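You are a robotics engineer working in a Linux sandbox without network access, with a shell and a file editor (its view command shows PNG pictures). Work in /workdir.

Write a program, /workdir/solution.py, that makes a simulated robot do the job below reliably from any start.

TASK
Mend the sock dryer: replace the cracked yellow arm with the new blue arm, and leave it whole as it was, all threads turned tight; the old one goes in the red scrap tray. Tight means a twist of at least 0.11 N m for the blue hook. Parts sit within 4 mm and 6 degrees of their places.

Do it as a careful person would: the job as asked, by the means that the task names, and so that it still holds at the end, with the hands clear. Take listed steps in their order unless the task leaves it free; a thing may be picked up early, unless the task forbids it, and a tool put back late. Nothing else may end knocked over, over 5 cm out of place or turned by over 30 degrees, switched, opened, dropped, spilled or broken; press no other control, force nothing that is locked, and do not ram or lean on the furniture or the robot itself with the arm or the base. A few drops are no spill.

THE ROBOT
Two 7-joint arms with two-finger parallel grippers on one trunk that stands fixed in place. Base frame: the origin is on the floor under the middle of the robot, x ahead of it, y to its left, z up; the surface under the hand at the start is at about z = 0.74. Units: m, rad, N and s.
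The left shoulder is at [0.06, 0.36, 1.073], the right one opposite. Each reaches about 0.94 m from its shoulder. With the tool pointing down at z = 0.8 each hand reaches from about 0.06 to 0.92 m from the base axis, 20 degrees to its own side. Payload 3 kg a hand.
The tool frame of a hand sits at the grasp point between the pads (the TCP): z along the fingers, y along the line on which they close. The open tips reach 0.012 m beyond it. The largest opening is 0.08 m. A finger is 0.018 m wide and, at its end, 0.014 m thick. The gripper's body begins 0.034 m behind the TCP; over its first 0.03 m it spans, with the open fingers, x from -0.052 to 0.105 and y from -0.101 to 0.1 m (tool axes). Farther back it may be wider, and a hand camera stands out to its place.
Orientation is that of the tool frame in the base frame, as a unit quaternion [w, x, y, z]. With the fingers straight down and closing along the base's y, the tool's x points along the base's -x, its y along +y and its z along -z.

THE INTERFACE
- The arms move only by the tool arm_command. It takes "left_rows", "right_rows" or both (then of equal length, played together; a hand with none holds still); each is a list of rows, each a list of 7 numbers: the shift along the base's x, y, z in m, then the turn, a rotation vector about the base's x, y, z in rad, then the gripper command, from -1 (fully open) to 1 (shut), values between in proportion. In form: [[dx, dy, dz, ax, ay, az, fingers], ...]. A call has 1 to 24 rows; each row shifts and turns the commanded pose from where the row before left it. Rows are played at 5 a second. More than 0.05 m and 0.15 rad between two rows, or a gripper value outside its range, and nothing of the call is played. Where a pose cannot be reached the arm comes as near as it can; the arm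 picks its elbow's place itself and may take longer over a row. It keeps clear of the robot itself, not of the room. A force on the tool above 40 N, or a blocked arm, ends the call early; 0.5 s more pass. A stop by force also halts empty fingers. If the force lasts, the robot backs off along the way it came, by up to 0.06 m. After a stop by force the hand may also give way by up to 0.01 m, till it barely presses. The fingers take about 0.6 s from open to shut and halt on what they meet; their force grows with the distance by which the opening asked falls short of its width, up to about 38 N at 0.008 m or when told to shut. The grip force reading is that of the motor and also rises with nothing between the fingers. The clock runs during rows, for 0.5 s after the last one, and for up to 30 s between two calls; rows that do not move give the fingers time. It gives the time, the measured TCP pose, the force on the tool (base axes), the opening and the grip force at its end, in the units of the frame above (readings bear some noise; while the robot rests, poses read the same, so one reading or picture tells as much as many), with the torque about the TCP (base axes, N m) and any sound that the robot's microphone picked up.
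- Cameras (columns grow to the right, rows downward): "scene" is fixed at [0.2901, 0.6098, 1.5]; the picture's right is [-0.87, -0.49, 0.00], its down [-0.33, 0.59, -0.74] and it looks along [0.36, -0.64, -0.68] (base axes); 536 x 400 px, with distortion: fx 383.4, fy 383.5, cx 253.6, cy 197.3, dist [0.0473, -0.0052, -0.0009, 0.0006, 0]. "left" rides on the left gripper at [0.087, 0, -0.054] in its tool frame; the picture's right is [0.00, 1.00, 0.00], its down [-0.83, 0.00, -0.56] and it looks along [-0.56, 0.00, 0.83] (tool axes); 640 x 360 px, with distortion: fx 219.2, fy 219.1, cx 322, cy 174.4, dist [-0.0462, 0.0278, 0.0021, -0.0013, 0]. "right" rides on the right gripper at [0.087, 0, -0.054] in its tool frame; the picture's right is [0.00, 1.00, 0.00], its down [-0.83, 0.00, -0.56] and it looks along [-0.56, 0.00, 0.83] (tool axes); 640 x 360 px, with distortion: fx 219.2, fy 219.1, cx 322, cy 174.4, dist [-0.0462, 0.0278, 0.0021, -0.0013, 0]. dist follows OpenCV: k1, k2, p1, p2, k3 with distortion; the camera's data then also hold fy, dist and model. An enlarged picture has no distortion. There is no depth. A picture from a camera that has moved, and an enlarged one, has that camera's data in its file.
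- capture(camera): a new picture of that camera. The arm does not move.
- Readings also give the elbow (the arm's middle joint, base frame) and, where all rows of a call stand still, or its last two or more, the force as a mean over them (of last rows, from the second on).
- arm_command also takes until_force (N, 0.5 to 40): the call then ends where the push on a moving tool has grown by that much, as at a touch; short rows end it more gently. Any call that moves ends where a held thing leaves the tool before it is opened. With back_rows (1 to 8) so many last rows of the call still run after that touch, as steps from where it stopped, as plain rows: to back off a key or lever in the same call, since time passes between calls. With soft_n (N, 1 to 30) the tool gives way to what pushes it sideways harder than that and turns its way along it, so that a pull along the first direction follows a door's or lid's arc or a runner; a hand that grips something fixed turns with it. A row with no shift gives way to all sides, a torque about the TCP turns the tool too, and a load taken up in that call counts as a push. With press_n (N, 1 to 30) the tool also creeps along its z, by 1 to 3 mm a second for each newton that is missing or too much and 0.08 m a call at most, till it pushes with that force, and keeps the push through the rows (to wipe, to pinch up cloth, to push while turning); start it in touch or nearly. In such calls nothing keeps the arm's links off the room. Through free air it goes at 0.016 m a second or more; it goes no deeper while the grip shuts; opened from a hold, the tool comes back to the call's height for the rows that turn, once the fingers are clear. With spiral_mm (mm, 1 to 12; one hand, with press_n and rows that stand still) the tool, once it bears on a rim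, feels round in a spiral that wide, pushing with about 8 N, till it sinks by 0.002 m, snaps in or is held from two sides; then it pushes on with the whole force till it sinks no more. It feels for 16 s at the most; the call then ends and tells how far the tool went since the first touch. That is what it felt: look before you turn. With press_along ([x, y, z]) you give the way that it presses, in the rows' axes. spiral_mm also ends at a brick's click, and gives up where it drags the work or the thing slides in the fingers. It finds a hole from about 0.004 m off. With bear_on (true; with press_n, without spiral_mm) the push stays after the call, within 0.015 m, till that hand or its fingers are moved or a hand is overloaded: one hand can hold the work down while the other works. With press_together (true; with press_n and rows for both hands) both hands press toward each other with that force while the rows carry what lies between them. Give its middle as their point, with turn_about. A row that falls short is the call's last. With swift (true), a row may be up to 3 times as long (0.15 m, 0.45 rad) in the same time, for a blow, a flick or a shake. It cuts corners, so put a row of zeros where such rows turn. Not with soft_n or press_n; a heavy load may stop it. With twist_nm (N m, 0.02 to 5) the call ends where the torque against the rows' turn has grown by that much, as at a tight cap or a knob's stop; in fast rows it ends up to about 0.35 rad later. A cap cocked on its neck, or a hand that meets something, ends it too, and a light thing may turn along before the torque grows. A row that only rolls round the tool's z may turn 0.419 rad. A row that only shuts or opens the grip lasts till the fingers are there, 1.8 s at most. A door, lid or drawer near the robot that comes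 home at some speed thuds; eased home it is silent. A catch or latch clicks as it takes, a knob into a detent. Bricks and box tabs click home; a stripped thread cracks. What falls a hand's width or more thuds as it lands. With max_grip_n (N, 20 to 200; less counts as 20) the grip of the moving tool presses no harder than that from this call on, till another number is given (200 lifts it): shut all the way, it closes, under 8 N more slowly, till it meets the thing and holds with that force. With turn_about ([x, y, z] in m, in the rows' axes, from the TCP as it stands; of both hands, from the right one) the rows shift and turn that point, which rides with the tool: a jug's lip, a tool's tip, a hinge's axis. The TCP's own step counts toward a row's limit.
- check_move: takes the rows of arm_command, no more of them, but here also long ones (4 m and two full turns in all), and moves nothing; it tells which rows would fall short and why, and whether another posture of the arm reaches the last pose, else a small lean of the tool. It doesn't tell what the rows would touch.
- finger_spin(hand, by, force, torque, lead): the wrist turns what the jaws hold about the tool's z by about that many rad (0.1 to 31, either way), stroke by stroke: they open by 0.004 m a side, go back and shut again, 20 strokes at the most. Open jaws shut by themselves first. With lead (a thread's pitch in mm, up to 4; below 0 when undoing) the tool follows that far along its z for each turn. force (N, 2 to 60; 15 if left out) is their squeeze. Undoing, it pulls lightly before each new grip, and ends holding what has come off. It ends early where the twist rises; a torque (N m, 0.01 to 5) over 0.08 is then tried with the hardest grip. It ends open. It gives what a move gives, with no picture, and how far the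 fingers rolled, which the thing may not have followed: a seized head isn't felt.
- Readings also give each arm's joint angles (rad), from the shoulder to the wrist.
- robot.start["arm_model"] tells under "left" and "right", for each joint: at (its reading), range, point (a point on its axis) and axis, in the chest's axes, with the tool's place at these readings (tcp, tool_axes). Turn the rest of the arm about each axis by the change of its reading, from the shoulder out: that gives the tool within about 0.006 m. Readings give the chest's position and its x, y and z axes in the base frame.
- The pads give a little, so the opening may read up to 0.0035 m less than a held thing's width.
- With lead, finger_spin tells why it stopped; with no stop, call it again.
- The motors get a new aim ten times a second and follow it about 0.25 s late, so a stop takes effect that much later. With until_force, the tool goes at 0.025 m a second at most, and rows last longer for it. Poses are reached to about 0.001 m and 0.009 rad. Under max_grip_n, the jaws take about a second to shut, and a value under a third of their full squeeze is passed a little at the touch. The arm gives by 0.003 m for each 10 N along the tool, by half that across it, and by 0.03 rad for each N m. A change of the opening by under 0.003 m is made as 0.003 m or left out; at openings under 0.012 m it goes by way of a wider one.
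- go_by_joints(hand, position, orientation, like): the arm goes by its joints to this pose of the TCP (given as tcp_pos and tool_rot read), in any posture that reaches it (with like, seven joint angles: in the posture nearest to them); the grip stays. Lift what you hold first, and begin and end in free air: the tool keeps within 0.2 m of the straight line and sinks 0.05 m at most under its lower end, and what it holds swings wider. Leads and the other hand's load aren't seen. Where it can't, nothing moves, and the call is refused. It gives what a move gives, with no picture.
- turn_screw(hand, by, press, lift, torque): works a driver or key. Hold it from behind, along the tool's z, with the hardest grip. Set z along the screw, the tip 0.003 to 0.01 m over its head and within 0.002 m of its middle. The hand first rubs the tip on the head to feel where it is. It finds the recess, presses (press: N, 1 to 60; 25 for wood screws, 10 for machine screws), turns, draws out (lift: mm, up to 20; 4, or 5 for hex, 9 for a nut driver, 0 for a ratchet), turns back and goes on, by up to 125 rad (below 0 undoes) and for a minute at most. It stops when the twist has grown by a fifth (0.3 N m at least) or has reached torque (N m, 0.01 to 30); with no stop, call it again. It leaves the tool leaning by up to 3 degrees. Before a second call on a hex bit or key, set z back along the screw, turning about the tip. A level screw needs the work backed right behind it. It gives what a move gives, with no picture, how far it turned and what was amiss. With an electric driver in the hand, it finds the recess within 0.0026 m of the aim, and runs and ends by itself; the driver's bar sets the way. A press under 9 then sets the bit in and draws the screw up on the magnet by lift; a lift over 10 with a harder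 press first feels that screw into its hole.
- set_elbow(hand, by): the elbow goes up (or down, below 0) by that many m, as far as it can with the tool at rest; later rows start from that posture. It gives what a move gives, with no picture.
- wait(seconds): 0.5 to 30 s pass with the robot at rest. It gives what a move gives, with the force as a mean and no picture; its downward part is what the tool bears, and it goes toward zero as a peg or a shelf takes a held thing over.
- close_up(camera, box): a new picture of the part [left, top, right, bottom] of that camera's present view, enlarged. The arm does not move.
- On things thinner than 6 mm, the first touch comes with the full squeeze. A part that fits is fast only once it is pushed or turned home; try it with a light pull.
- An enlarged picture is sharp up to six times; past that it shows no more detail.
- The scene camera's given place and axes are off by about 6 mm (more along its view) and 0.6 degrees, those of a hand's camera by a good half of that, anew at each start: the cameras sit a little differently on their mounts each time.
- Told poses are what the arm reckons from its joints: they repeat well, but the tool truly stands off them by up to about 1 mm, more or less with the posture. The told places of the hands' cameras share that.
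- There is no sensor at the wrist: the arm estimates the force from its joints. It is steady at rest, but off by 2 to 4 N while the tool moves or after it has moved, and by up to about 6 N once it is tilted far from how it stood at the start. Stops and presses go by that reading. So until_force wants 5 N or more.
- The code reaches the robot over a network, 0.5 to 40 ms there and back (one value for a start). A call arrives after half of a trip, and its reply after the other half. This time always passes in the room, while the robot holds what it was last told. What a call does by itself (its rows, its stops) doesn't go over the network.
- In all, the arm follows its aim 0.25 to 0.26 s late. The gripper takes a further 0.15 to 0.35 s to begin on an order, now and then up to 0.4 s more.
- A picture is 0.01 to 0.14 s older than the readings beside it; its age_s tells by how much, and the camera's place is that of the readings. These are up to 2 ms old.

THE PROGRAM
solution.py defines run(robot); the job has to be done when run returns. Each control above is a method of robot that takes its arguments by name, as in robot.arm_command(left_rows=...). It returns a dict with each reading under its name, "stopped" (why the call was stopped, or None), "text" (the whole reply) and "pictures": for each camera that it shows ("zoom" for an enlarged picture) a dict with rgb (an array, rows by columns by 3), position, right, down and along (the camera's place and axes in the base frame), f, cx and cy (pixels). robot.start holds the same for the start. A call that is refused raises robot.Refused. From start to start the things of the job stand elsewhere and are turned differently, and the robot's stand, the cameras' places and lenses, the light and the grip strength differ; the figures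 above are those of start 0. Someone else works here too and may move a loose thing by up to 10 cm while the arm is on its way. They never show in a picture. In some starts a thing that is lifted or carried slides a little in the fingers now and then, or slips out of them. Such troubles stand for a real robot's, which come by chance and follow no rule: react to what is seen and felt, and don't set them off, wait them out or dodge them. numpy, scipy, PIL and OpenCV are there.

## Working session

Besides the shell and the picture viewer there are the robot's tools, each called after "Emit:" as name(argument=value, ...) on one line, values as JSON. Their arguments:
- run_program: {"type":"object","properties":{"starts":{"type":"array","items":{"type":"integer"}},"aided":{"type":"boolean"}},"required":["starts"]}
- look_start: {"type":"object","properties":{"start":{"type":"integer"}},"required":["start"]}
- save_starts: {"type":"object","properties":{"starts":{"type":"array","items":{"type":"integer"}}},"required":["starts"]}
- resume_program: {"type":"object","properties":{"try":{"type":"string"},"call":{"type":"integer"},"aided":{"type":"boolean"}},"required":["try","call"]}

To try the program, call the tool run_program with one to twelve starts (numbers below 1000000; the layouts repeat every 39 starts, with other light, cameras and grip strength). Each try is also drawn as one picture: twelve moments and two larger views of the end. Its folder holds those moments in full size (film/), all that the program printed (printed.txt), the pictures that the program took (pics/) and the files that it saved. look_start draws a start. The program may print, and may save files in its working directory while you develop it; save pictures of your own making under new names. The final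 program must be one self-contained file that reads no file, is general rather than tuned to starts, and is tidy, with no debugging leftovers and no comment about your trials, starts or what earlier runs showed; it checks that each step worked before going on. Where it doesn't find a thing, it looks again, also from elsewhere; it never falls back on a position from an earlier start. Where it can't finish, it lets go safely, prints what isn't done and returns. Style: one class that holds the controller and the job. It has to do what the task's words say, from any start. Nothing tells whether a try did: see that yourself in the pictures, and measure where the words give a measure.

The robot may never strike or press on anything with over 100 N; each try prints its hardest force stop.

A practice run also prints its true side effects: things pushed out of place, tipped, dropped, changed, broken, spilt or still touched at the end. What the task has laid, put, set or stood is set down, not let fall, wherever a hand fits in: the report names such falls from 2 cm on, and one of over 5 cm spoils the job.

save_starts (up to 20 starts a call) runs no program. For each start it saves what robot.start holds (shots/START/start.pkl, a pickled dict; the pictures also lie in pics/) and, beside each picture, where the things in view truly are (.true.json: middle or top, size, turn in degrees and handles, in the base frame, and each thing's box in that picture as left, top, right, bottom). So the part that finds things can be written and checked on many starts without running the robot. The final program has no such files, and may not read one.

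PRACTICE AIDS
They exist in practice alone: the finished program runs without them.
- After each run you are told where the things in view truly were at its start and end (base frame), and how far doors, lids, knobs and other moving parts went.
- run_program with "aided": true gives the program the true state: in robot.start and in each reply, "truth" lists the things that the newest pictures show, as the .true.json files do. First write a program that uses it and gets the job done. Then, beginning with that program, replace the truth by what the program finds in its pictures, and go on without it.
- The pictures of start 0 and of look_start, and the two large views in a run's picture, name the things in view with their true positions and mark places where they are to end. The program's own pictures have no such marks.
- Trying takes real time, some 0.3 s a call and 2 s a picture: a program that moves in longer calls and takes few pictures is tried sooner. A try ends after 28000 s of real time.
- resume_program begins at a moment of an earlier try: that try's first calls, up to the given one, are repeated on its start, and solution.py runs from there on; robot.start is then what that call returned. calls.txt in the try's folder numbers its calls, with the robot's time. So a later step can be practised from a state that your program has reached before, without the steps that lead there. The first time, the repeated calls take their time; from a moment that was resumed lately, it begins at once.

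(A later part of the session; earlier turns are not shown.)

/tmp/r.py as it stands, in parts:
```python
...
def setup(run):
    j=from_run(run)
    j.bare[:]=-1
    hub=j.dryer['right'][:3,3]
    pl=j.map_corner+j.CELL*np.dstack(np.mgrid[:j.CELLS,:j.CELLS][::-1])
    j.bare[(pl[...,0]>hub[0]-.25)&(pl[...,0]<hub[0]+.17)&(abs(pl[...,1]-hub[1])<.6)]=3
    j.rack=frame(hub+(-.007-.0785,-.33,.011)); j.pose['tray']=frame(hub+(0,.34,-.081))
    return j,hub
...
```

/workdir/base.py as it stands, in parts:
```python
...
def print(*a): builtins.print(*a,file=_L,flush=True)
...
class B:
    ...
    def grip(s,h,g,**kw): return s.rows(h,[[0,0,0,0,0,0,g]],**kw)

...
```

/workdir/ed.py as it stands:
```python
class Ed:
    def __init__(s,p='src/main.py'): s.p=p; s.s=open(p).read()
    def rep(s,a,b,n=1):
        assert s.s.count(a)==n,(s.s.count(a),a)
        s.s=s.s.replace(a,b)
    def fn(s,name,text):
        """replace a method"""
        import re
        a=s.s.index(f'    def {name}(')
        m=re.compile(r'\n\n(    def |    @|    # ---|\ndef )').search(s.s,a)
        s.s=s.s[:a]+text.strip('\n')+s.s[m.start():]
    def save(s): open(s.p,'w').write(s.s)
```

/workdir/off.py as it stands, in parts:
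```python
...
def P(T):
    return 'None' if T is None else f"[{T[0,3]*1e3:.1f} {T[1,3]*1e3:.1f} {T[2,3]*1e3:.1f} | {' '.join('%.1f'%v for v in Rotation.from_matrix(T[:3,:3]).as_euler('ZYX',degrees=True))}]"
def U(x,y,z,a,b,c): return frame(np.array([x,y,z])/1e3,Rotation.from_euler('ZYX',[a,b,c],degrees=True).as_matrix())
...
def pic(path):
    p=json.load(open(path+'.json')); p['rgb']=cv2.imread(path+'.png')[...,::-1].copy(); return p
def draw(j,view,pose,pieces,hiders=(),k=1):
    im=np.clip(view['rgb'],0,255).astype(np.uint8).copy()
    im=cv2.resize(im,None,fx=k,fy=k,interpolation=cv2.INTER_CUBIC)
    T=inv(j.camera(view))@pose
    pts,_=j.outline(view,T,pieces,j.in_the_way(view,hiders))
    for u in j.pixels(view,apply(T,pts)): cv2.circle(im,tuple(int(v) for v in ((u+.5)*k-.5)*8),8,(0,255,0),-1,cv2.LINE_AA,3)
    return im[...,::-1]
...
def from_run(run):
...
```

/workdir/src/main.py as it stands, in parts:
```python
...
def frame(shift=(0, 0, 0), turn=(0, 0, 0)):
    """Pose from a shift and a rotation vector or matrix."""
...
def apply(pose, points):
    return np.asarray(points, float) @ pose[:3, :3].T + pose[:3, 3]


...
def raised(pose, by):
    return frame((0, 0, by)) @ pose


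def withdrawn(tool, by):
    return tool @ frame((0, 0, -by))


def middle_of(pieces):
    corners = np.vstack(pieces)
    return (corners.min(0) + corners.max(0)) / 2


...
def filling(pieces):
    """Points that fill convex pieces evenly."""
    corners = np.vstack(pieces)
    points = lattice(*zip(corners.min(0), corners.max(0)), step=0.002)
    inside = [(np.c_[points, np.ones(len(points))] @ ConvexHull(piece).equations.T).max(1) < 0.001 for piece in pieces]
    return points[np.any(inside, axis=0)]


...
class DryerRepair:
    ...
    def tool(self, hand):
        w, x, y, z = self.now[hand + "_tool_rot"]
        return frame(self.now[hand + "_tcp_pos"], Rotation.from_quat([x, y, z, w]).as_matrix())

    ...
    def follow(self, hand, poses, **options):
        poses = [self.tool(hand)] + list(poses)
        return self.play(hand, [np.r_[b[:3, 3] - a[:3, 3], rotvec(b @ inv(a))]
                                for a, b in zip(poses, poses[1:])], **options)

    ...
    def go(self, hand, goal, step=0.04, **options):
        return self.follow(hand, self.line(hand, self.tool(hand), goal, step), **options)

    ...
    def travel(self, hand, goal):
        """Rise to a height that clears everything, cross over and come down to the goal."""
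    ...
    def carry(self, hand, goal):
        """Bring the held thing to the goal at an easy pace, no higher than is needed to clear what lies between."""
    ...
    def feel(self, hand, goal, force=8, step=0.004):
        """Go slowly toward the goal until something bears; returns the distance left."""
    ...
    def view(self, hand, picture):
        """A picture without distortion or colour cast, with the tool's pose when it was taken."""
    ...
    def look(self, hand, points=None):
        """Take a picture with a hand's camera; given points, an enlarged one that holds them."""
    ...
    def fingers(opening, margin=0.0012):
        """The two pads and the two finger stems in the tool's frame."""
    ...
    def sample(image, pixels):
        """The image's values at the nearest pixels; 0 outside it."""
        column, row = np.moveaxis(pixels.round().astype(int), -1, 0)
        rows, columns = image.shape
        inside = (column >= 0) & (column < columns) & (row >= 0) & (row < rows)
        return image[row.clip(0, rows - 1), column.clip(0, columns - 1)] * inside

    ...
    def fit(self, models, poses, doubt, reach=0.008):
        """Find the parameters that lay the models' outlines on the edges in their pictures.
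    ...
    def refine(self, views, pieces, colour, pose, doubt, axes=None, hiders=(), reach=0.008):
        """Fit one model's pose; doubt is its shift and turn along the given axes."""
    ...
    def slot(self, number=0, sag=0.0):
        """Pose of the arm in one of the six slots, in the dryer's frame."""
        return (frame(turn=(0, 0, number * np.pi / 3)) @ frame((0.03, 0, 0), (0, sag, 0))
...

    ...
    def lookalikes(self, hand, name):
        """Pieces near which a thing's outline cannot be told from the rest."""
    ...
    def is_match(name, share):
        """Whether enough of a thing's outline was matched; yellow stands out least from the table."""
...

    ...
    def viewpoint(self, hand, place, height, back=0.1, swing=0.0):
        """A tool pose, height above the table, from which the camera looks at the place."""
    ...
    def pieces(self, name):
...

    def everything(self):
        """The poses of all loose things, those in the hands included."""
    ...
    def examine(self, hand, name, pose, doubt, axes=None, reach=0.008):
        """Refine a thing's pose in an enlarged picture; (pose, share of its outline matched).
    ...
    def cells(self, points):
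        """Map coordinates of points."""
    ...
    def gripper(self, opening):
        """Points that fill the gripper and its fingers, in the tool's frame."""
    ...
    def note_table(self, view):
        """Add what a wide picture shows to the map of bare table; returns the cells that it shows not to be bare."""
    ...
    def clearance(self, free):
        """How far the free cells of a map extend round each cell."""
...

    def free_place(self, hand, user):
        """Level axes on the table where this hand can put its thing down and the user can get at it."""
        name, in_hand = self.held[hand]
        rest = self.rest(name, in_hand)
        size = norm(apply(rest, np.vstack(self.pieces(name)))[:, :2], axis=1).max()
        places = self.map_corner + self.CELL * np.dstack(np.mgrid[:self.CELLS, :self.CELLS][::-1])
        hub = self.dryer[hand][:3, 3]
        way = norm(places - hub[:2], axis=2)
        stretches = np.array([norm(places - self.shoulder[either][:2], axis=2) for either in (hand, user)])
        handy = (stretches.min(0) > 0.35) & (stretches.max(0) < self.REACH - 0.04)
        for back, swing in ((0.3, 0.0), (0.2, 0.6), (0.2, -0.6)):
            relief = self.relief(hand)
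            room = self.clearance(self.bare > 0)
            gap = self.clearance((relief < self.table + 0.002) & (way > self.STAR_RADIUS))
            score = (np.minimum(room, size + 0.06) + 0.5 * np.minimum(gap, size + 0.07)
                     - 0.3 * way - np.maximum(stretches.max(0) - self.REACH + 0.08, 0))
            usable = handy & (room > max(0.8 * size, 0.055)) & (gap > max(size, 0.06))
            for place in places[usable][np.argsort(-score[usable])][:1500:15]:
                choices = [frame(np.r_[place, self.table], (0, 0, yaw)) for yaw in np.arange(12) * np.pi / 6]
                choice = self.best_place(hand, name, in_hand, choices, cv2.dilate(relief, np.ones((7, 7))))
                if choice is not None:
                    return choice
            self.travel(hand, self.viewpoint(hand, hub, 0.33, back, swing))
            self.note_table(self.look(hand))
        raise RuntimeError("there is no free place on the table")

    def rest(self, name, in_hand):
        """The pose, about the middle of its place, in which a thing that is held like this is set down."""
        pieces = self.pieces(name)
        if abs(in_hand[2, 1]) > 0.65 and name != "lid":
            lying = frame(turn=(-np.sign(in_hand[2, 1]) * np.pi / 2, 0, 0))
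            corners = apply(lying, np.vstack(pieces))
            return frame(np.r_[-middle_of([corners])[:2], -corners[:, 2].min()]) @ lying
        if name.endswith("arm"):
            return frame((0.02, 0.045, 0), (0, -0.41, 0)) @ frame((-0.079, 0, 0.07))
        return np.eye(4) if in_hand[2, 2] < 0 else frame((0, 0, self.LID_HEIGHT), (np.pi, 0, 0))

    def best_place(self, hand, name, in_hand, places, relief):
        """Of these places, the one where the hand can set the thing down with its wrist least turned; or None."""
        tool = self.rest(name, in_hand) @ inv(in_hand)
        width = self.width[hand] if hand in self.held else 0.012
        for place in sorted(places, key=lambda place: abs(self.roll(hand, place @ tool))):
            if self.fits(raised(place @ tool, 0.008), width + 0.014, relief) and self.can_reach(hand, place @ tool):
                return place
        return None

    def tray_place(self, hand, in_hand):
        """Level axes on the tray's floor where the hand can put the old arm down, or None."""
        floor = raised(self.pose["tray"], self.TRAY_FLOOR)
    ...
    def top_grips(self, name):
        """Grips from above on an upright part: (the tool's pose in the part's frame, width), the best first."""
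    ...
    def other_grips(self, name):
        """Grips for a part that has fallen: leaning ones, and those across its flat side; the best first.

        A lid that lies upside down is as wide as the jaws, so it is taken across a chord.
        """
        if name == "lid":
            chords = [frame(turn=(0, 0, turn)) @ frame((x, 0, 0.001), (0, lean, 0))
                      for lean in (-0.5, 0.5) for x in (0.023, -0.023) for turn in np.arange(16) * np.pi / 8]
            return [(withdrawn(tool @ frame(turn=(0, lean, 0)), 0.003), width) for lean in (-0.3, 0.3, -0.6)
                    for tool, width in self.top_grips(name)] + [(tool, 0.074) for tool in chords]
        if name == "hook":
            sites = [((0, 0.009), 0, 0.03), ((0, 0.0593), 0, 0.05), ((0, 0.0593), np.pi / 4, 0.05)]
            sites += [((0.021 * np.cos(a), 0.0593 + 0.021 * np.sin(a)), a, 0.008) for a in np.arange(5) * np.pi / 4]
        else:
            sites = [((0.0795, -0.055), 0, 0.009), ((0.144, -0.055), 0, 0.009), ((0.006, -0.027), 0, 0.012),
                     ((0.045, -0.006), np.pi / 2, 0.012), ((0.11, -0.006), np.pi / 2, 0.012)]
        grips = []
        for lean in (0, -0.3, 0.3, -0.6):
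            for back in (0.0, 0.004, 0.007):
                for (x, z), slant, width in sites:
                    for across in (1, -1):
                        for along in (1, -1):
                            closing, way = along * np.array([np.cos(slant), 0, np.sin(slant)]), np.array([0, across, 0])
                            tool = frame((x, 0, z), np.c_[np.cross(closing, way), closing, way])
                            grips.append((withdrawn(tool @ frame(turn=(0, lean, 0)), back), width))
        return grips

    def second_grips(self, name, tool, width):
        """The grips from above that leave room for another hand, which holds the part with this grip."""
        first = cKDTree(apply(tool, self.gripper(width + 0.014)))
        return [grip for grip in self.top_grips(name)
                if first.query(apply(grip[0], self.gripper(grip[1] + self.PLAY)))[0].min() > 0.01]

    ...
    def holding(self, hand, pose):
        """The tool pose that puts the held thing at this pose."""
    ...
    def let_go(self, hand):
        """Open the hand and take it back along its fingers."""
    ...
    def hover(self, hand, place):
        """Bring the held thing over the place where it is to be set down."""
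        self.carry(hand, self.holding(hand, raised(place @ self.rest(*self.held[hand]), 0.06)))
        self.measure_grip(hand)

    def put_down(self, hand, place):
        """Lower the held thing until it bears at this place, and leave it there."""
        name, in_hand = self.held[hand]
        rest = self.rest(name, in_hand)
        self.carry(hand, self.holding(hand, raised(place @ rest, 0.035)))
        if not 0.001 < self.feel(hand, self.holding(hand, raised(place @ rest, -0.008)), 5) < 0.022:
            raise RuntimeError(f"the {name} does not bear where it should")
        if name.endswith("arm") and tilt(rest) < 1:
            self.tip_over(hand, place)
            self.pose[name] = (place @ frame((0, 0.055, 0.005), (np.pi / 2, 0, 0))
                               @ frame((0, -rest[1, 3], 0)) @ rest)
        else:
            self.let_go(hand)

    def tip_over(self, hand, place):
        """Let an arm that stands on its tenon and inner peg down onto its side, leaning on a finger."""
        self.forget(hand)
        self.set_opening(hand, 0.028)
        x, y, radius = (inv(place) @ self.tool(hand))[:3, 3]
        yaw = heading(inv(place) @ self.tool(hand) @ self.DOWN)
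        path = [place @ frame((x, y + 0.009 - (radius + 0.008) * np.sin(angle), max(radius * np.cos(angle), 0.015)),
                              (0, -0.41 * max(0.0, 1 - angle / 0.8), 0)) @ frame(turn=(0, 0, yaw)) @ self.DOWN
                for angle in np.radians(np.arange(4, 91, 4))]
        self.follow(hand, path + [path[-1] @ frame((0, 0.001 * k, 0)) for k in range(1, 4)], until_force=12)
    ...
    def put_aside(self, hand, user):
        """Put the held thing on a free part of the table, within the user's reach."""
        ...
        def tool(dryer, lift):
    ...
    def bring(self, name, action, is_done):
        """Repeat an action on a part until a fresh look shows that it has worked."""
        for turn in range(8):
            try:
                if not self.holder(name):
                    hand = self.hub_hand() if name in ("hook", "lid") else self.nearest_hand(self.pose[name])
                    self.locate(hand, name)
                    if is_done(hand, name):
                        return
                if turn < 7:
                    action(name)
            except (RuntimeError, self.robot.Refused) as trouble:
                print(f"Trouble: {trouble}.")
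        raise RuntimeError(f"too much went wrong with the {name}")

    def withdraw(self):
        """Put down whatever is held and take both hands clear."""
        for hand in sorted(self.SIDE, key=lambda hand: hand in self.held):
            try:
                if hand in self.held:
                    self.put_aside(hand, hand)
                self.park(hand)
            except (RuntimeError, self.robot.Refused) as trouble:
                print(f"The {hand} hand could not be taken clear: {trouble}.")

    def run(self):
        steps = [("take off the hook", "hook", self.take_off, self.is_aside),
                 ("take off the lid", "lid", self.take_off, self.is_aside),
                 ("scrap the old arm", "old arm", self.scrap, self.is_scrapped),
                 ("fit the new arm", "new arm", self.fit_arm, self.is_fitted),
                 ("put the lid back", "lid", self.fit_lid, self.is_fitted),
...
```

```bash
cd /workdir && cat > /tmp/e.py <<'EOF'
from ed import Ed
e=Ed()
e.rep('''        at = np.r_[place[:2], self.table + height] - back * toward
''','''        at = np.r_[place[:2], self.table + height] - back * toward
        if hand in self.held:    # what the hand holds hides the middle of the view
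            at += np.copysign(0.1, yaw) * np.cross(toward, (0, 0, 1))
''')
e.fn('measure_grip','''
    def measure_grip(self, hand, looker=None):
        """See how the held thing sits between the fingers, in which it may have slid or swung."""
        (name, in_hand), tool, looker = self.held[hand], self.tool(hand), looker or hand
        doubt = np.array([0.003, 0.0005, 0.004, 0.005, 0.05, 0.005])
        pose, share = self.examine(looker, name, tool @ in_hand, doubt, tool)
        if share < 0.7:
            (colour, pieces, _), view, others = self.THINGS[name], self.look(looker), self.lookalikes(looker, name)
            guesses = [tool @ frame((0, 0, slide), (0, swing, 0)) @ in_hand
                       for slide in (0, 0.008) for swing in np.linspace(-0.8, 0.8, 9)]
            fits = [self.refine([view], pieces, colour, guess, 2 * doubt, tool, others) for guess in guesses]
            other, better = self.examine(looker, name, max(fits, key=lambda fit: fit[1])[0], doubt, tool)
            if better > share + 0.05:
                pose, share = other, better
        if self.is_match(name, share):
            self.held[hand] = (name, inv(tool) @ pose)
''')
e.rep('''        self.travel(taker, withdrawn(self.everything()[name] @ grip[0], 0.12))
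''','''        self.travel(taker, withdrawn(self.everything()[name] @ grip[0], 0.12))
        self.measure_grip(giver, taker)
''')
e.save()
EOF
./py /tmp/e.py; ls runs/035_start0/pics | grep png | sed -n '40,75p' | tr '\n' ' '; grep -n 'TRUTH blue hook' runs/035_start0/log.txt | sed -n 3,12p
```

```text
236_right.png 237_zoom.png 239_right.png 241_right.png 243_right.png 245_right.png 249_right.png 251_right.png 253_right.png 259_zoom.png 271_zoom.png 276_zoom.png 277_zoom.png 281_zoom.png 285_left.png 289_left.png 292_left.png 295_left.png 298_left.png 301_left.png 305_left.png 308_left.png 311_left.png 314_left.png 317_left.png 321_left.png 324_left.png 327_left.png 330_left.png 333_left.png 336_left.png 340_left.png 343_left.png 346_left.png 349_left.png 354_right.png 255: 539.4 #325       TRUTH blue hook [0.347, 0.36, 1.039] -81.0 151
268: 547.6 #329         TRUTH blue hook [0.444, 0.106, 1.039] -114.0 151
269: 552.6 #332         TRUTH blue hook [0.497, -0.053, 1.039] -80.0 150
270: 558.1 #335         TRUTH blue hook [0.611, 0.119, 1.039] -149.0 150
```

```bash
cd /workdir && cat > /tmp/g.py <<'EOF'
from off import *
j=from_run('035_start0')
j.pose={}
in_hand=inv(U(0,0,9,-90,55.6,0)); ims=[]
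for n in ('276_zoom','277_zoom','285_left','289_left','314_left'):
    p=pic('runs/035_start0/pics/'+n); j.now=dict(j.now,left_opening=.029)
    v=j.view('left',p); tool=v['tool']
    doubt = np.array([0.003, 0.0005, 0.004, 0.005, 0.05, 0.005])
    guesses = [tool @ frame((0, 0, slide), (0, swing, 0)) @ in_hand for slide in (0, 0.008) for swing in np.linspace(-0.8, 0.8, 9)]
    fits=[j.refine([v],j.HOOK,'blue',g,2*doubt,tool,j.lookalikes('left','hook')) for g in guesses]
    print(n,np.round([f[1] for f in fits],2))
    b=max(fits,key=lambda f:f[1])[0]; print('   ',P(inv(tool)@b@inv(in_hand)))
    ims.append(draw(j,v,b,j.HOOK))
ims.append(ims[0]*0)
cv2.imwrite('/tmp/m.png',cv2.resize(np.vstack([np.hstack(ims[:3]),np.hstack(ims[3:])]),None,fx=.66,fy=.66,interpolation=cv2.INTER_AREA))
EOF
./py /tmp/g.py
```

```text
276_zoom [0.35 0.28 0.3  0.43 0.38 0.38 0.23 0.25 0.29 0.25 0.4  0.39 0.45 0.45 0.33 0.25 0.2  0.25]
    [18.4 -0.4 -6.8 | -0.0 1.2 0.0]
277_zoom [0.35 0.29 0.24 0.43 0.37 0.38 0.25 0.25 0.29 0.26 0.24 0.39 0.47 0.47 0.35 0.25 0.19 0.38]
    [18.5 -0.0 -7.7 | -0.1 -5.5 0.1]
285_left [0.24 0.12 0.47 0.65 0.62 0.44 0.64 0.4  0.18 0.28 0.17 0.16 0.7  0.64 0.51 0.62 0.37 0.11]
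    [17.6 0.1 -6.8 | 0.0 -6.0 -0.0]
289_left [0.36 0.12 0.14 0.63 0.39 0.51 0.61 0.45 0.2  0.28 0.14 0.09 0.67 0.62 0.44 0.57 0.25 0.17]
    [0.3 -0.0 -0.9 | -0.0 -11.1 0.0]
314_left [0.28 0.12 0.23 0.62 0.67 0.54 0.64 0.33 0.17 0.26 0.18 0.15 0.48 0.61 0.45 0.6  0.39 0.15]
    [2.8 0.2 -0.5 | -0.0 -0.1 0.0]Traceback (most recent call last):
  File "/tmp/g.py", line 15, in <module>
    cv2.imwrite('/tmp/m.png',cv2.resize(np.vstack([np.hstack(ims[:3]),np.hstack(ims[3:])]),None,fx=.66,fy=.66,interpolation=cv2.INTER_AREA))
                                                   ~~~~~~~~~^^^^^^^^^
    return _nx.concatenate(arrs, 1, dtype=dtype, casting=casting)
           ~~~~~~~~~~~~~~~^^^^^^^^^^^^^^^^^^^^^^^^^^^^^^^^^^^^^^^
ValueError: all the input array dimensions except for the concatenation axis must match exactly, but along dimension 0, the array at index 0 has size 358 and the array at index 2 has size 360
```

View /tmp/m.png

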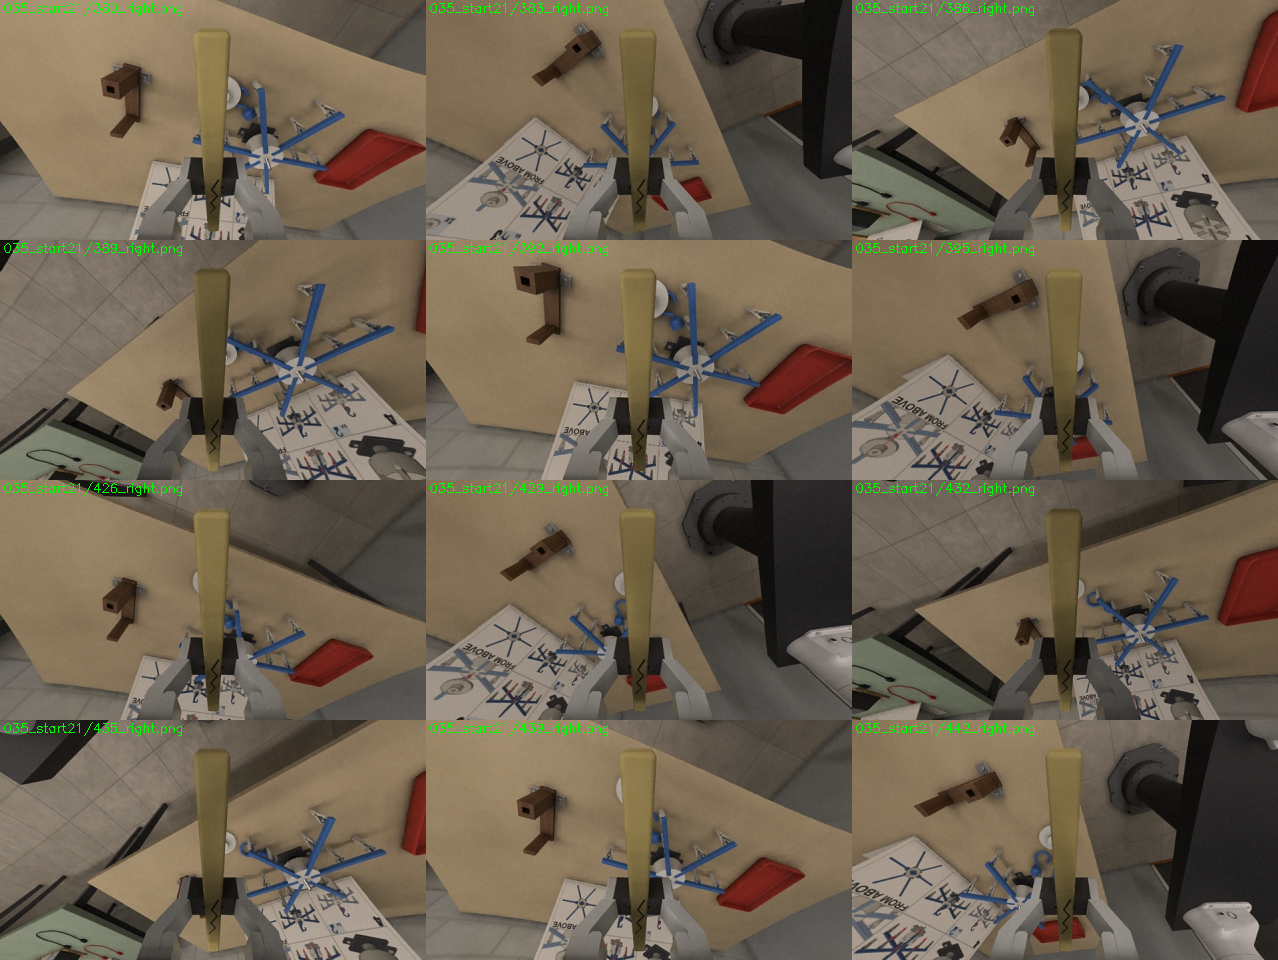

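```bash
cd /workdir && sed -i 's/ims.append(draw(j,v,b,j.HOOK))/ims.append(cv2.resize(np.ascontiguousarray(draw(j,v,b,j.HOOK)),(640,360)))/; s/^ims.append(ims\[0\]\*0)/ims.append(cv2.resize(cv2.imread("runs\/035_start0\/pics\/281_zoom.png"),(640,360)))/' /tmp/g.py && ./py /tmp/g.py >/dev/null
```

```text
(no output)
```

View /tmp/m.png

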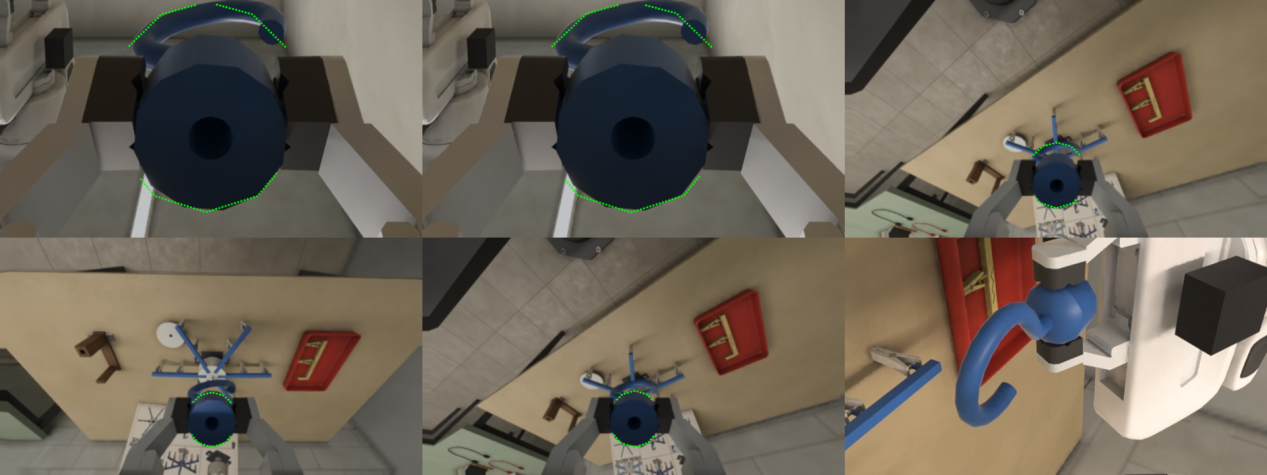

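```bash
cd /workdir && cat > /tmp/g2.py <<'EOF'
from off import *
j=from_run('035_start0')
j.pose={}
in_hand=inv(U(0,0,9,-90,55.6,0)); ims=[]
j.now=dict(j.now,left_opening=.029,right_opening=.03)
v0=j.view('left',pic('runs/035_start0/pics/277_zoom')); tool=v0['tool']
v=j.view('right',pic('runs/035_start0/pics/281_zoom'))
doubt = np.array([0.003, 0.0005, 0.004, 0.005, 0.05, 0.005])
for hid in (0,1):
  pads,stems=j.fingers(.029); hiders=[apply(tool,p) for p in pads+stems] if hid else []
  for base in (np.eye(4),U(17.6,0,-6.8,0,-6,0)):
    guesses = [tool @ frame((0, 0, slide), (0, swing, 0)) @ base@ in_hand for slide in (0, 0.008) for swing in np.linspace(-0.8, 0.8, 9)]
    fits=[j.refine([v],j.HOOK,'blue',g,2*doubt,tool,hiders) for g in guesses]
    print(np.round([f[1] for f in fits],2))
    b=max(fits,key=lambda f:f[1])[0]; print('   ',P(inv(tool)@b@inv(in_hand)))
    if hid: ims.append(cv2.resize(np.ascontiguousarray(draw(j,v,b,j.HOOK,hiders)),(640,360)))
    if base[0,3]==0: bb=b
ims[1]=cv2.resize(np.ascontiguousarray(draw(j,v0,bb,j.HOOK)),(640,360))
cv2.imwrite('/tmp/m.png',np.hstack(ims))
EOF
./py /tmp/g2.py
```

```text
[0.06 0.07 0.1  0.1  0.08 0.13 0.28 0.27 0.1  0.05 0.08 0.1  0.09 0.07 0.31 0.26 0.28 0.12]
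    [-0.8 -0.1 2.1 | 0.2 22.9 0.3]
[0.07 0.07 0.1  0.09 0.08 0.1  0.11 0.09 0.06 0.07 0.07 0.09 0.05 0.06 0.13 0.28 0.26 0.27]
    [-0.8 0.0 2.1 | 0.0 24.3 0.2]
[0.07 0.07 0.07 0.15 0.11 0.09 0.26 0.25 0.1  0.07 0.06 0.07 0.11 0.11 0.1  0.23 0.1  0.07]
    [-2.6 -0.2 3.4 | -0.5 24.9 -0.2]
[0.03 0.05 0.09 0.14 0.08 0.07 0.07 0.26 0.06 0.04 0.1  0.07 0.03 0.06 0.08 0.26 0.24 0.17]
    [0.3 0.6 1.2 | -0.2 24.5 -0.1]
```

View /tmp/m.png

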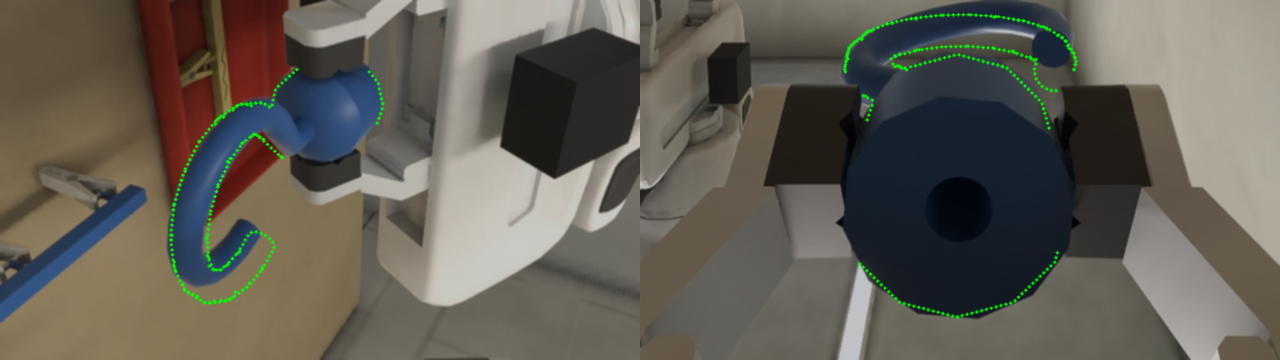

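```bash
cd /workdir && sed -i 's/2\*doubt/(0.005,0.002,0.005,0.15,0.15,0.15)/' /tmp/g2.py && ./py /tmp/g2.py && sed -i 's/2\*doubt/(0.005,0.002,0.005,0.15,0.15,0.15)/' /tmp/g.py && ./py /tmp/g.py
```

```text
[0.09 0.1  0.07 0.14 0.1  0.17 0.85 0.85 0.13 0.1  0.17 0.1  0.08 0.15 0.25 0.85 0.24 0.14]
    [-0.6 0.1 2.0 | -5.3 26.7 6.2]
[0.04 0.08 0.18 0.12 0.23 0.07 0.24 0.84 0.83 0.07 0.06 0.09 0.21 0.06 0.17 0.84 0.84 0.85]
    [-0.5 0.2 1.9 | -5.3 26.7 6.2]
[0.08 0.08 0.06 0.09 0.08 0.27 0.94 0.94 0.13 0.07 0.11 0.22 0.12 0.25 0.24 0.94 0.19 0.26]
    [-0.6 0.1 1.9 | -5.3 26.7 6.2]
[0.05 0.11 0.15 0.17 0.14 0.23 0.25 0.94 0.4  0.04 0.07 0.12 0.13 0.07 0.2  0.94 0.94 0.2 ]
    [-0.5 0.1 1.9 | -5.4 26.7 6.1]
276_zoom [0.26 0.29 0.35 0.43 0.42 0.39 0.32 0.33 0.27 0.27 0.39 0.38 0.39 0.41 0.33 0.33 0.25 0.41]
    [-14.0 -0.0 5.3 | 5.0 -11.5 10.9]
277_zoom [0.34 0.28 0.36 0.5  0.45 0.43 0.32 0.32 0.31 0.26 0.03 0.4  0.38 0.45 0.44 0.32 0.29 0.5 ]
    [-13.4 -0.3 4.9 | 2.7 -10.1 13.9]
285_left [0.26 0.4  0.39 0.67 0.64 0.56 0.79 0.82 0.2  0.26 0.54 0.26 0.8  0.59 0.31 0.79 0.28 0.06]
    [-0.4 -0.0 2.2 | -4.9 26.7 6.3]
289_left [0.33 0.15 0.22 0.36 0.53 0.52 0.51 0.72 0.38 0.2  0.47 0.29 0.63 0.55 0.52 0.7  0.41 0.1 ]
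    [-1.4 -0.0 2.6 | -5.5 27.3 6.1]
314_left [0.15 0.43 0.65 0.5  0.75 0.5  0.71 0.76 0.16 0.28 0.51 0.21 0.66 0.61 0.55 0.72 0.75 0.06]
    [-0.4 0.0 2.2 | -5.4 26.6 5.6]
```

```bash
cd /workdir && cat > /tmp/e.py <<'EOF'
from ed import Ed
e=Ed()
e.fn('measure_grip','''
    def measure_grip(self, hand, looker=None):
        """See how the held thing sits between the fingers, in which it may have slid or swung."""
        (name, in_hand), tool, looker = self.held[hand], self.tool(hand), looker or hand
        doubt = (0.003, 0.0005, 0.004, 0.005, 0.05, 0.005)
        pose, share = self.examine(looker, name, tool @ in_hand, doubt, tool)
        if share < 0.7:
            (colour, pieces, _), view, others = self.THINGS[name], self.look(looker), self.lookalikes(looker, name)
            fits = [self.refine([view], pieces, colour, tool @ frame((0, 0, slide), (0, swing, 0)) @ in_hand,
                                (0.005, 0.002, 0.005, 0.15, 0.15, 0.15), tool, others)
                    for slide in (0, 0.008) for swing in np.linspace(-0.8, 0.8, 9)]
            other, better = self.examine(looker, name, max(fits, key=lambda fit: fit[1])[0], doubt, tool)
            if better > share + 0.08:
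                pose, share = other, better
        if self.is_match(name, share):
            self.held[hand] = (name, inv(tool) @ pose)
''')
e.fn('free_place','''
    def free_place(self, hand, user):
        """Level axes on the table where this hand can put its thing down and the user can get at it."""
        name, in_hand = self.held[hand]
        footprint = np.vstack([apply(pose, filling(self.pieces(name))[::7]) for pose in self.rest(name, in_hand)])
        size = norm(footprint[:, :2], axis=1).max()
        places = self.map_corner + self.CELL * np.dstack(np.mgrid[:self.CELLS, :self.CELLS][::-1])
        hub = self.dryer[hand][:3, 3]
        way = norm(places - hub[:2], axis=2)
        stretches = np.array([norm(places - self.shoulder[either][:2], axis=2) for either in (hand, user)])
        handy = (stretches.min(0) > 0.35) & (stretches.max(0) < self.REACH - 0.04)
        for back, swing in ((0.3, 0.0), (0.2, 0.6), (0.2, -0.6)):
            relief = self.relief(hand)
            room = self.clearance(self.bare > 0)
            gap = self.clearance((relief < self.table + 0.002) & (way > self.STAR_RADIUS))
            score = (np.minimum(room, size + 0.06) + 0.5 * np.minimum(gap, size + 0.07)
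                     - 0.3 * way - np.maximum(stretches.max(0) - self.REACH + 0.08, 0))
            free, relief = np.minimum(room, gap), cv2.dilate(relief, np.ones((7, 7)))
            usable = handy & (free > 0.055)
            for place in places[usable][np.argsort(-score[usable])][::15]:
                choices = [frame(np.r_[place, self.table], (0, 0, yaw)) for yaw in np.arange(12) * np.pi / 6]
                choices = [axes for axes in choices if self.sample(free, self.cells(apply(axes, footprint))).min() > 0.01]
                choice = self.best_place(hand, name, in_hand, choices, relief)
                if choice is not None:
                    return choice
            self.travel(hand, self.viewpoint(hand, hub, 0.33, back, swing))
            self.note_table(self.look(hand))
        raise RuntimeError("there is no free place on the table")
''')
e.fn('rest','''
    def rest(self, name, in_hand):
        """For a thing that is held like this: its poses, about the middle of its place, when it first bears and at last.

        An upright arm is tipped onto its side, and a lid that is upside down is turned over on its rim.
        """
        if name == "lid" and in_hand[2, 2] > 0:
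            x, y, _ = inv(in_hand)[:3, 3]
            return (frame((-0.04, 0, 0), (0, 1.3, 0)) @ frame((-0.04, 0, 0.005), (np.pi, 0, 0))
                    @ frame(turn=(0, 0, np.pi - np.arctan2(y, x))), np.eye(4))
        if name != "lid" and abs(in_hand[2, 1]) > 0.5:
            lying = frame(turn=(-np.sign(in_hand[2, 1]) * (1.74 if name == "hook" else np.pi / 2), 0, 0))
            tool = lying @ inv(in_hand)
            lean = np.arctan2(tool[2, 0], -tool[2, 2])
            lying = frame(turn=tool[:3, 1] * (np.clip(lean, -0.3, 0.6) - lean)) @ lying
            corners = apply(lying, np.vstack(self.pieces(name)))
            return (frame(np.r_[-middle_of([corners])[:2], -corners[:, 2].min()]) @ lying,) * 2
        if name.endswith("arm"):
            standing = frame((0.02, 0, 0), (0, -0.41, 0)) @ frame((-0.079, 0, 0.07))
            return frame((0, 0.045, 0)) @ standing, frame((0, 0.055, 0.005), (np.pi / 2, 0, 0)) @ standing
        return np.eye(4), np.eye(4)
''')
e.rep("tool = self.rest(name, in_hand) @ inv(in_hand)","tool = self.rest(name, in_hand)[0] @ inv(in_hand)")
e.rep("place @ self.rest(*self.held[hand]), 0.06","place @ self.rest(*self.held[hand])[0], 0.06")
e.fn('put_down','''
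    def put_down(self, hand, place):
        """Lower the held thing until it bears at this place, and leave it there."""
        name, in_hand = self.held[hand]
        first, last = (place @ pose for pose in self.rest(name, in_hand))
        self.carry(hand, self.holding(hand, raised(first, 0.035)))
        if not 0.001 < self.feel(hand, self.holding(hand, raised(first, -0.008)), 5) < 0.022:
            raise RuntimeError(f"the {name} does not bear where it should")
        if np.allclose(first, last):
            return self.let_go(hand)
        (self.turn_over if name == "lid" else self.tip_over)(hand, place)
        self.pose[name] = last

    def turn_over(self, hand, place):
        """Lean a lid that stands on its rim well over, letting it swing between the fingers, and let it go."""
        tool, foot, axis = self.tool(hand), apply(place, (-0.04, 0, 0)), place[:3, 1]
        hinge = apply(tool, (0.009, 0, 0.008))
        self.follow(hand, [frame(apply(frame(foot, angle * axis), hinge - foot), -0.4 * angle * axis)
                           @ frame(-hinge) @ tool for angle in np.linspace(0, 1.1, 25)[1:]],
                    press_n=6, press_along=[0, 0, -1])
        self.lost.add("lid")
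        self.let_go(hand)
''')
e.rep('''            chords = [frame(turn=(0, 0, turn)) @ frame((x, 0, 0.001), (0, lean, 0))
                      for lean in (-0.5, 0.5) for x in (0.023, -0.023) for turn in np.arange(16) * np.pi / 8]
            return [(withdrawn(tool @ frame(turn=(0, lean, 0)), 0.003), width) for lean in (-0.3, 0.3, -0.6)
''','''            chords = [frame(turn=(0, 0, turn)) @ frame((-0.025, 0, 0.001), (0, 0.6, 0))
                      for turn in np.arange(24) * np.pi / 12]
            return [(withdrawn(tool @ frame(turn=(0, lean, 0)), 0.003), width) for lean in (-0.3, 0.3, 0.6)
''')
e.rep("for lean in (0, -0.3, 0.3, -0.6):","for lean in (0, -0.3, 0.3, 0.6):")
e.rep('''        first = cKDTree(apply(tool, self.gripper(width + 0.014)))
        return [grip for grip in self.top_grips(name)
                if first''','''        first = cKDTree(apply(tool, self.gripper(width + 0.014)))
        return [grip for grip in self.top_grips(name) if name != "lid"
                and first''')
e.rep('''raise RuntimeError(f"too much went wrong''','''raise LookupError(f"too much went wrong''')
e.fn('withdraw','''
    def withdraw(self):
        """Put down whatever is held, if need be right where it is, and take both hands clear."""
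        def set_down(hand):
            if self.feel(hand, raised(self.tool(hand), self.table - self.tool(hand)[2, 3]), 6) > 0.003:
                self.let_go(hand)

        for hand in sorted(self.SIDE, key=lambda hand: hand in self.held):
            for action in (lambda hand: self.put_aside(hand, hand), set_down, self.park):
                try:
                    if hand in self.held or action == self.park:
                        action(hand)
                except (RuntimeError, self.robot.Refused) as trouble:
                    print(f"Trouble in taking the {hand} hand clear: {trouble}.")
''')
e.save()
EOF
./py /tmp/e.py; cat > /tmp/h.py <<'EOF'
import sys; sys.path.insert(0,'/tmp')
from r import *
for run in ('032_start0','032_start15','032_start13'):
  for name in ('lid','hook','old arm','new arm'):
    j,hub=setup(run)
    j.pose['old arm']=frame(hub+(.07,.33,-.072),(0,0,np.pi))@frame(turn=(np.pi/2,0,0))
    j.pose['hook']=frame(hub+(-.155,-.215,-.081)); j.pose['lid']=frame(hub+(-.16,-.13,-.081)); j.pose['new arm']=j.dryer['right']@j.slot(0,j.ARM_SAG)
    j.pose.pop(name)
    og=j.other_grips(name)
    grips=[j.top_grips(name)[0],og[-1],og[0]]+([(U(0,0,9,-90,29,0),.03),(U(0,0,9,90,29,0),.03),(U(0,0,9,90,-29,0),.03)] if name=='hook' else [])
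    out=[]
    for g in grips:
      for hand,user in (('right','right'),('right','left'),('left','right')):
        j.held={hand:(name,inv(g[0]))}; j.width[hand]=g[1]
        j.travel=lambda *a:None; j.look=lambda *a:None; j.note_table=lambda *a:None
        t0=time.process_time()
        try: p=j.free_place(hand,user); out.append('%.0f,%.0f'%tuple((p[:2,3]-hub[:2])*1e3))
        except RuntimeError: out.append('NONE')
        if time.process_time()-t0>2: out[-1]+='(%.0fs)'%(time.process_time()-t0)
      out.append('|')
    print(run[4:],name,*out)
EOF
./py /tmp/h.py
```

```text
start0 lid 68,-241 -147,199 -147,199 | 43,-246 -122,199 -122,199 | -142,194 -147,199 -147,199 |
start0 hook -167,199 -167,199 -167,199 | -142,199 -147,199 -147,199 | -87,-236 -147,199 -147,199 | NONE(3s) NONE NONE | NONE(3s) NONE NONE | NONE(3s) NONE NONE |
start0 old arm 18,-236 -122,209 -127,214 | -112,204 -117,199 -117,199 | -112,204 -117,199 -127,214 |
start0 new arm -32,-246 -142,214 -137,209 | -112,204 -117,199 -117,199 | -112,204 -117,199 -137,209 |
start15 lid 68,-242 -147,198 -147,198 | 43,-242 -122,203 -122,203 | 68,-242 -147,198 -147,198 |
start15 hook -167,198 -167,198 -167,198 | -142,188 -147,198 -147,198 | 68,-237 -147,198 -147,198 | NONE(2s) NONE NONE | NONE(3s) NONE NONE | NONE(3s) NONE NONE |
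start15 old arm 3,-247 -127,203 -127,203 | -127,203 -127,203 -127,203 | -127,203 -102,208 -137,218 |
start15 new arm -37,-247 -137,183 -137,183 | -127,203 -127,203 -127,203 | -127,203 -102,208 -137,183 |
start13 lid -17,-453 NONE NONE | -12,-473 NONE NONE | -17,-453 NONE NONE |
start13 hook -92,-233 -192,127 -192,127 | -117,-233 -192,127 -192,127 | -92,-233 -192,127 NONE | NONE NONE NONE | NONE NONE NONE | NONE NONE NONE |
start13 old arm -37,-228 NONE NONE | -42,-458 NONE NONE | -42,-458 NONE NONE |
start13 new arm -22,-443 NONE NONE | -42,-458 NONE NONE | -42,-458 -192,127 -192,127 |
```

```bash
cd /workdir && cat > /tmp/e.py <<'EOF'
from ed import Ed
e=Ed()
e.rep("for lean in (0, -0.3, 0.3, 0.6):","for lean in (0, -0.3, 0.3, -0.6, 0.6):")
e.rep("for lean in (-0.3, 0.3, 0.6)\n","for lean in (-0.3, 0.3, -0.6, 0.6)\n")
e.rep("(stretches.max(0) < self.REACH - 0.04)","(stretches.max(0) < self.REACH - 0.015)")
e.rep("usable = handy & (free > 0.055)","usable = handy & (free > 0.048)")
e.rep("footprint))).min() > 0.01]","footprint))).min() > 0.006]")
e.save()
EOF
./py /tmp/e.py; sed -i 's/-90,29,0/-90,55.6,0/; s/90,29,0/90,55.6,0/; s/90,-29,0/-90,124,0/' /tmp/h.py; ./py /tmp/h.py; ./py /tmp/r.py lid,hook 24 | cut -c5-130
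```

```text
start0 lid 68,-241 -147,199 -147,199 | 43,-246 -122,199 -122,199 | -142,194 -147,199 -147,199 |
start0 hook -167,199 -167,199 -167,199 | -142,199 -147,199 -147,199 | -87,-236 -147,199 -147,199 | -87,-236 -147,199 -147,199 | -87,-236 -147,199 -147,199 | -87,-236 -147,199 -147,199 |
start0 old arm 18,-236 -127,194 -112,214 | -112,199 -107,194 -107,194 | -112,199 -107,194 -137,199 |
start0 new arm -32,-246 -127,189 -132,184 | -112,199 -107,194 -107,194 | -112,199 -107,194 -127,209 |
start15 lid 68,-242 -147,198 -147,198 | 43,-242 -122,203 -122,203 | 68,-242 -147,198 -147,198 |
start15 hook -167,198 -167,198 -167,198 | -142,188 -147,198 -147,198 | 68,-237 -147,198 -147,198 | -82,-237 -147,198 -147,198 | -82,-237 -147,198 -147,198 | -82,-237 -147,198 -147,198 |
start15 old arm 3,-247 -122,188 -92,218 | -112,213 -107,198 -112,193 | -47,218 -102,208 -137,208 |
start15 new arm -37,-247 -137,188 -127,188 | -117,208 -112,203 -117,188 | -107,213 -102,208 -127,218 |
start13 lid -12,-453 -202,157 -202,-138 | -12,-473 -197,-148 -192,-118 | -12,-453 -202,157 -202,142 |
start13 hook -92,-233 -202,92 -202,92 | -112,-233 -202,92 -202,92 | -92,-233 -157,-228 -197,132 | -92,-233 -202,92 -202,92 | -92,-233 -202,92 -202,92 | -92,-233 -157,-228 -187,147 |
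start13 old arm -37,-228 -187,127 -187,127 | -22,-453 -202,-263 -197,137 | -22,-453 NONE NONE |
start13 new arm -7,-443 -187,137 -182,127 | -22,-453 -197,147 -202,92 | -22,-453 -202,92 -202,92 |
start0 lid roll 0.0 r 0.156 an 107: hook left [66->211] ok 6s
start15 lid roll 0.0 r 0.165 an 165: grip
start13 lid roll 0.0 r 0.113 an 241: hook right [123->211] ok 6s
start0 lid roll 3.1 r 0.128 an 120: hook left [84->204][114->283] ok 9s
start15 lid roll 0.0 r 0.087 an 283: hook right [30->111][144->240] ok 10s
start13 lid roll 0.0 r 0.113 an 305: NO PLAN
start0 lid roll 0.0 r 0.107 an 307: hook right [111->187] ok 7s
start15 lid roll 0.0 r 0.095 an 193: hook right [75->150][93->200] ok 9s
start13 lid roll 3.1 r 0.107 an 122: NO PLAN
start0 lid roll 0.0 r 0.148 an 250: hook right [102->236] ok 6s
start15 lid roll 0.0 r 0.154 an 189: hook right [54->198] ok 6s
start13 lid roll 0.0 r 0.137 an 208: NO PLAN
start0 lid roll 0.0 r 0.088 an 173: old arm right [117->200] ok 14s
start15 lid roll 0.0 r 0.122 an 125: hook right [114->202] ok 6s
start13 lid roll 0.0 r 0.156 an 235: hook right [141->243] ok 6s
start0 lid roll 0.0 r 0.126 an 298: hook right [120->216] ok 6s
start15 lid roll 0.0 r 0.105 an 231: hook right [144->238] ok 6s
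start13 lid roll 0.0 r 0.131 an 255: hook right [138->239] ok 6s
start0 lid roll 0.0 r 0.161 an 287: grip
start15 lid roll 0.0 r 0.111 an 229: hook right [129->218] ok 6s
start13 lid roll 3.1 r 0.122 an 186: hook left [90->201] ok 6s
start0 lid roll 0.0 r 0.136 an 192: hook right [87->202] ok 6s
start15 lid roll 0.0 r 0.154 an 111: hook right [84->200] ok 6s
start13 lid roll 0.0 r 0.092 an 250: old arm right [66->132][120->238] ok 16s
start0 hook roll -1.7 r 0.143 an 214: old arm right [60->155][63->179] ok 12s
start15 hook roll -1.7 r 0.165 an 165: old arm right [96->214] ok 8s
start13 hook roll -1.7 r 0.113 an 241: old arm right [123->205] ok 8s
start0 hook roll 1.7 r 0.128 an 120: old arm left [147->250] ok 7s
start15 hook roll 1.7 r 0.087 an 283: old arm right [30->96]STUCK
start13 hook roll -1.7 r 0.099 an 111: NO PLAN
start0 hook roll -1.7 r 0.124 an 122: old arm left [90->199] ok 7s
start15 hook roll 1.7 r 0.152 an 267: NO PLAN
start13 hook roll 1.7 r 0.107 an 122: old arm left [147->233] ok 7s
start0 hook roll -1.7 r 0.148 an 250: old arm right [120->251] ok 7s
start15 hook roll 1.7 r 0.154 an 189: grip
start13 hook roll -1.7 r 0.117 an 158: NO PLAN
start0 hook roll 1.7 r 0.117 an 295: old arm right [111->201] ok 7s
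start15 hook roll -1.7 r 0.096 an 116: old arm right [135->196] ok 7s
start13 hook roll -1.7 r 0.156 an 235: old arm right [123->242] ok 7s
start0 hook roll -1.7 r 0.126 an 298: old arm right [135->239] ok 7s
start15 hook roll -1.7 r 0.105 an 231: old arm right [147->243] ok 7s
start13 hook roll -1.7 r 0.107 an 145: NO PLAN
start0 hook roll 1.7 r 0.078 an 304: old arm right [144->202] ok 7s
start15 hook roll -1.7 r 0.111 an 229: old arm right [147->243] ok 7s
start13 hook roll 1.7 r 0.122 an 186: old arm left [132->213] ok 7s
start0 hook roll -1.7 r 0.081 an 301: old arm right [147->210] ok 11s
start15 hook roll 1.7 r 0.135 an 196: old arm right [75->186] ok 7s
start13 hook roll -1.7 r 0.081 an 237: old arm right [120->174] ok 7s
```

```bash
cd /workdir && grep -n "def turn_over\|def rest\|def withdraw\|free > 0.048\|looker" src/main.py && python -c "import ast;ast.parse(open('src/main.py').read())"; grep -n 'TRUTH\|mount' runs/035_start15/log.txt | grep -v 'blue arm' | head -20 | cut -c1-140
```

```text
51:def withdrawn(tool, by):
1060:            usable = handy & (free > 0.048)
1071:    def rest(self, name, in_hand):
1225:    def measure_grip(self, hand, looker=None):
1227:        (name, in_hand), tool, looker = self.held[hand], self.tool(hand), looker or hand
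1229:        pose, share = self.examine(looker, name, tool @ in_hand, doubt, tool)
1231:            (colour, pieces, _), view, others = self.THINGS[name], self.look(looker), self.lookalikes(looker, name)
1235:            other, better = self.examine(looker, name, max(fits, key=lambda fit: fit[1])[0], doubt, tool)
1269:    def turn_over(self, hand, place):
1766:    def withdraw(self):
9:   5.8 #4         TRUTH hub lid [0.68, -0.15, 0.83] -90.0 0
10:   5.8 #4         TRUTH blue hook [0.68, -0.15, 0.882] -90.0 0
11:   5.8 #4         TRUTH cracked yellow arm [0.598, -0.103, 0.785] 150.0 1
12:   5.8 #4         TRUTH red scrap tray [0.68, 0.19, 0.755] -90.0 0
13:   5.8 #4         TRUTH leaflet [0.979, -0.229, 0.873] -90.0 0
14:  13.4 #13     mount left [2.5 1.8 4.0 | -0.3 0.1 0.0] dryer [680.7 -150.6 821.5 | 150.1 0.0 -0.0]
16:  28.2 #26     mount right [-2.1 0.9 1.3 | -0.5 -0.1 -0.1] dryer [680.2 -150.5 820.7 | 150.0 0.0 0.0]
68: 186.8 #111         TRUTH blue hook [0.621, -0.226, 0.783] -72.0 0
69: 186.8 #111         TRUTH cracked yellow arm [0.598, -0.103, 0.784] 150.0 1
90: 227.5 #135         TRUTH hub lid [0.637, -0.321, 0.749] -119.0 180
107: 268.4 #157       TRUTH cracked yellow arm [0.675, 0.142, 0.838] 180.0 24
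117: 287.5 #169       TRUTH cracked yellow arm [0.677, 0.165, 0.749] 173.0 90
170: 368.5 #229           TRUTH hub lid [0.637, -0.321, 0.764] -119.0 180
174: 378.5 #234           TRUTH hub lid [0.541, -0.008, 1.0] -149.0 62
188: 388.2 #242           TRUTH hub lid [0.54, -0.004, 0.999] -146.0 58
192: 393.6 #246             TRUTH hub lid [0.54, -0.004, 0.999] -146.0 59
203: 397.7 #250           TRUTH hub lid [0.54, -0.003, 0.996] -146.0 58
215: 406.3 #256           TRUTH hub lid [0.54, -0.003, 0.997] -146.0 58
218: 407.2 #258           TRUTH hub lid [0.54, -0.003, 0.998] -146.0 59
222: 412.5 #262             TRUTH hub lid [0.54, -0.004, 0.997] -146.0 59
```

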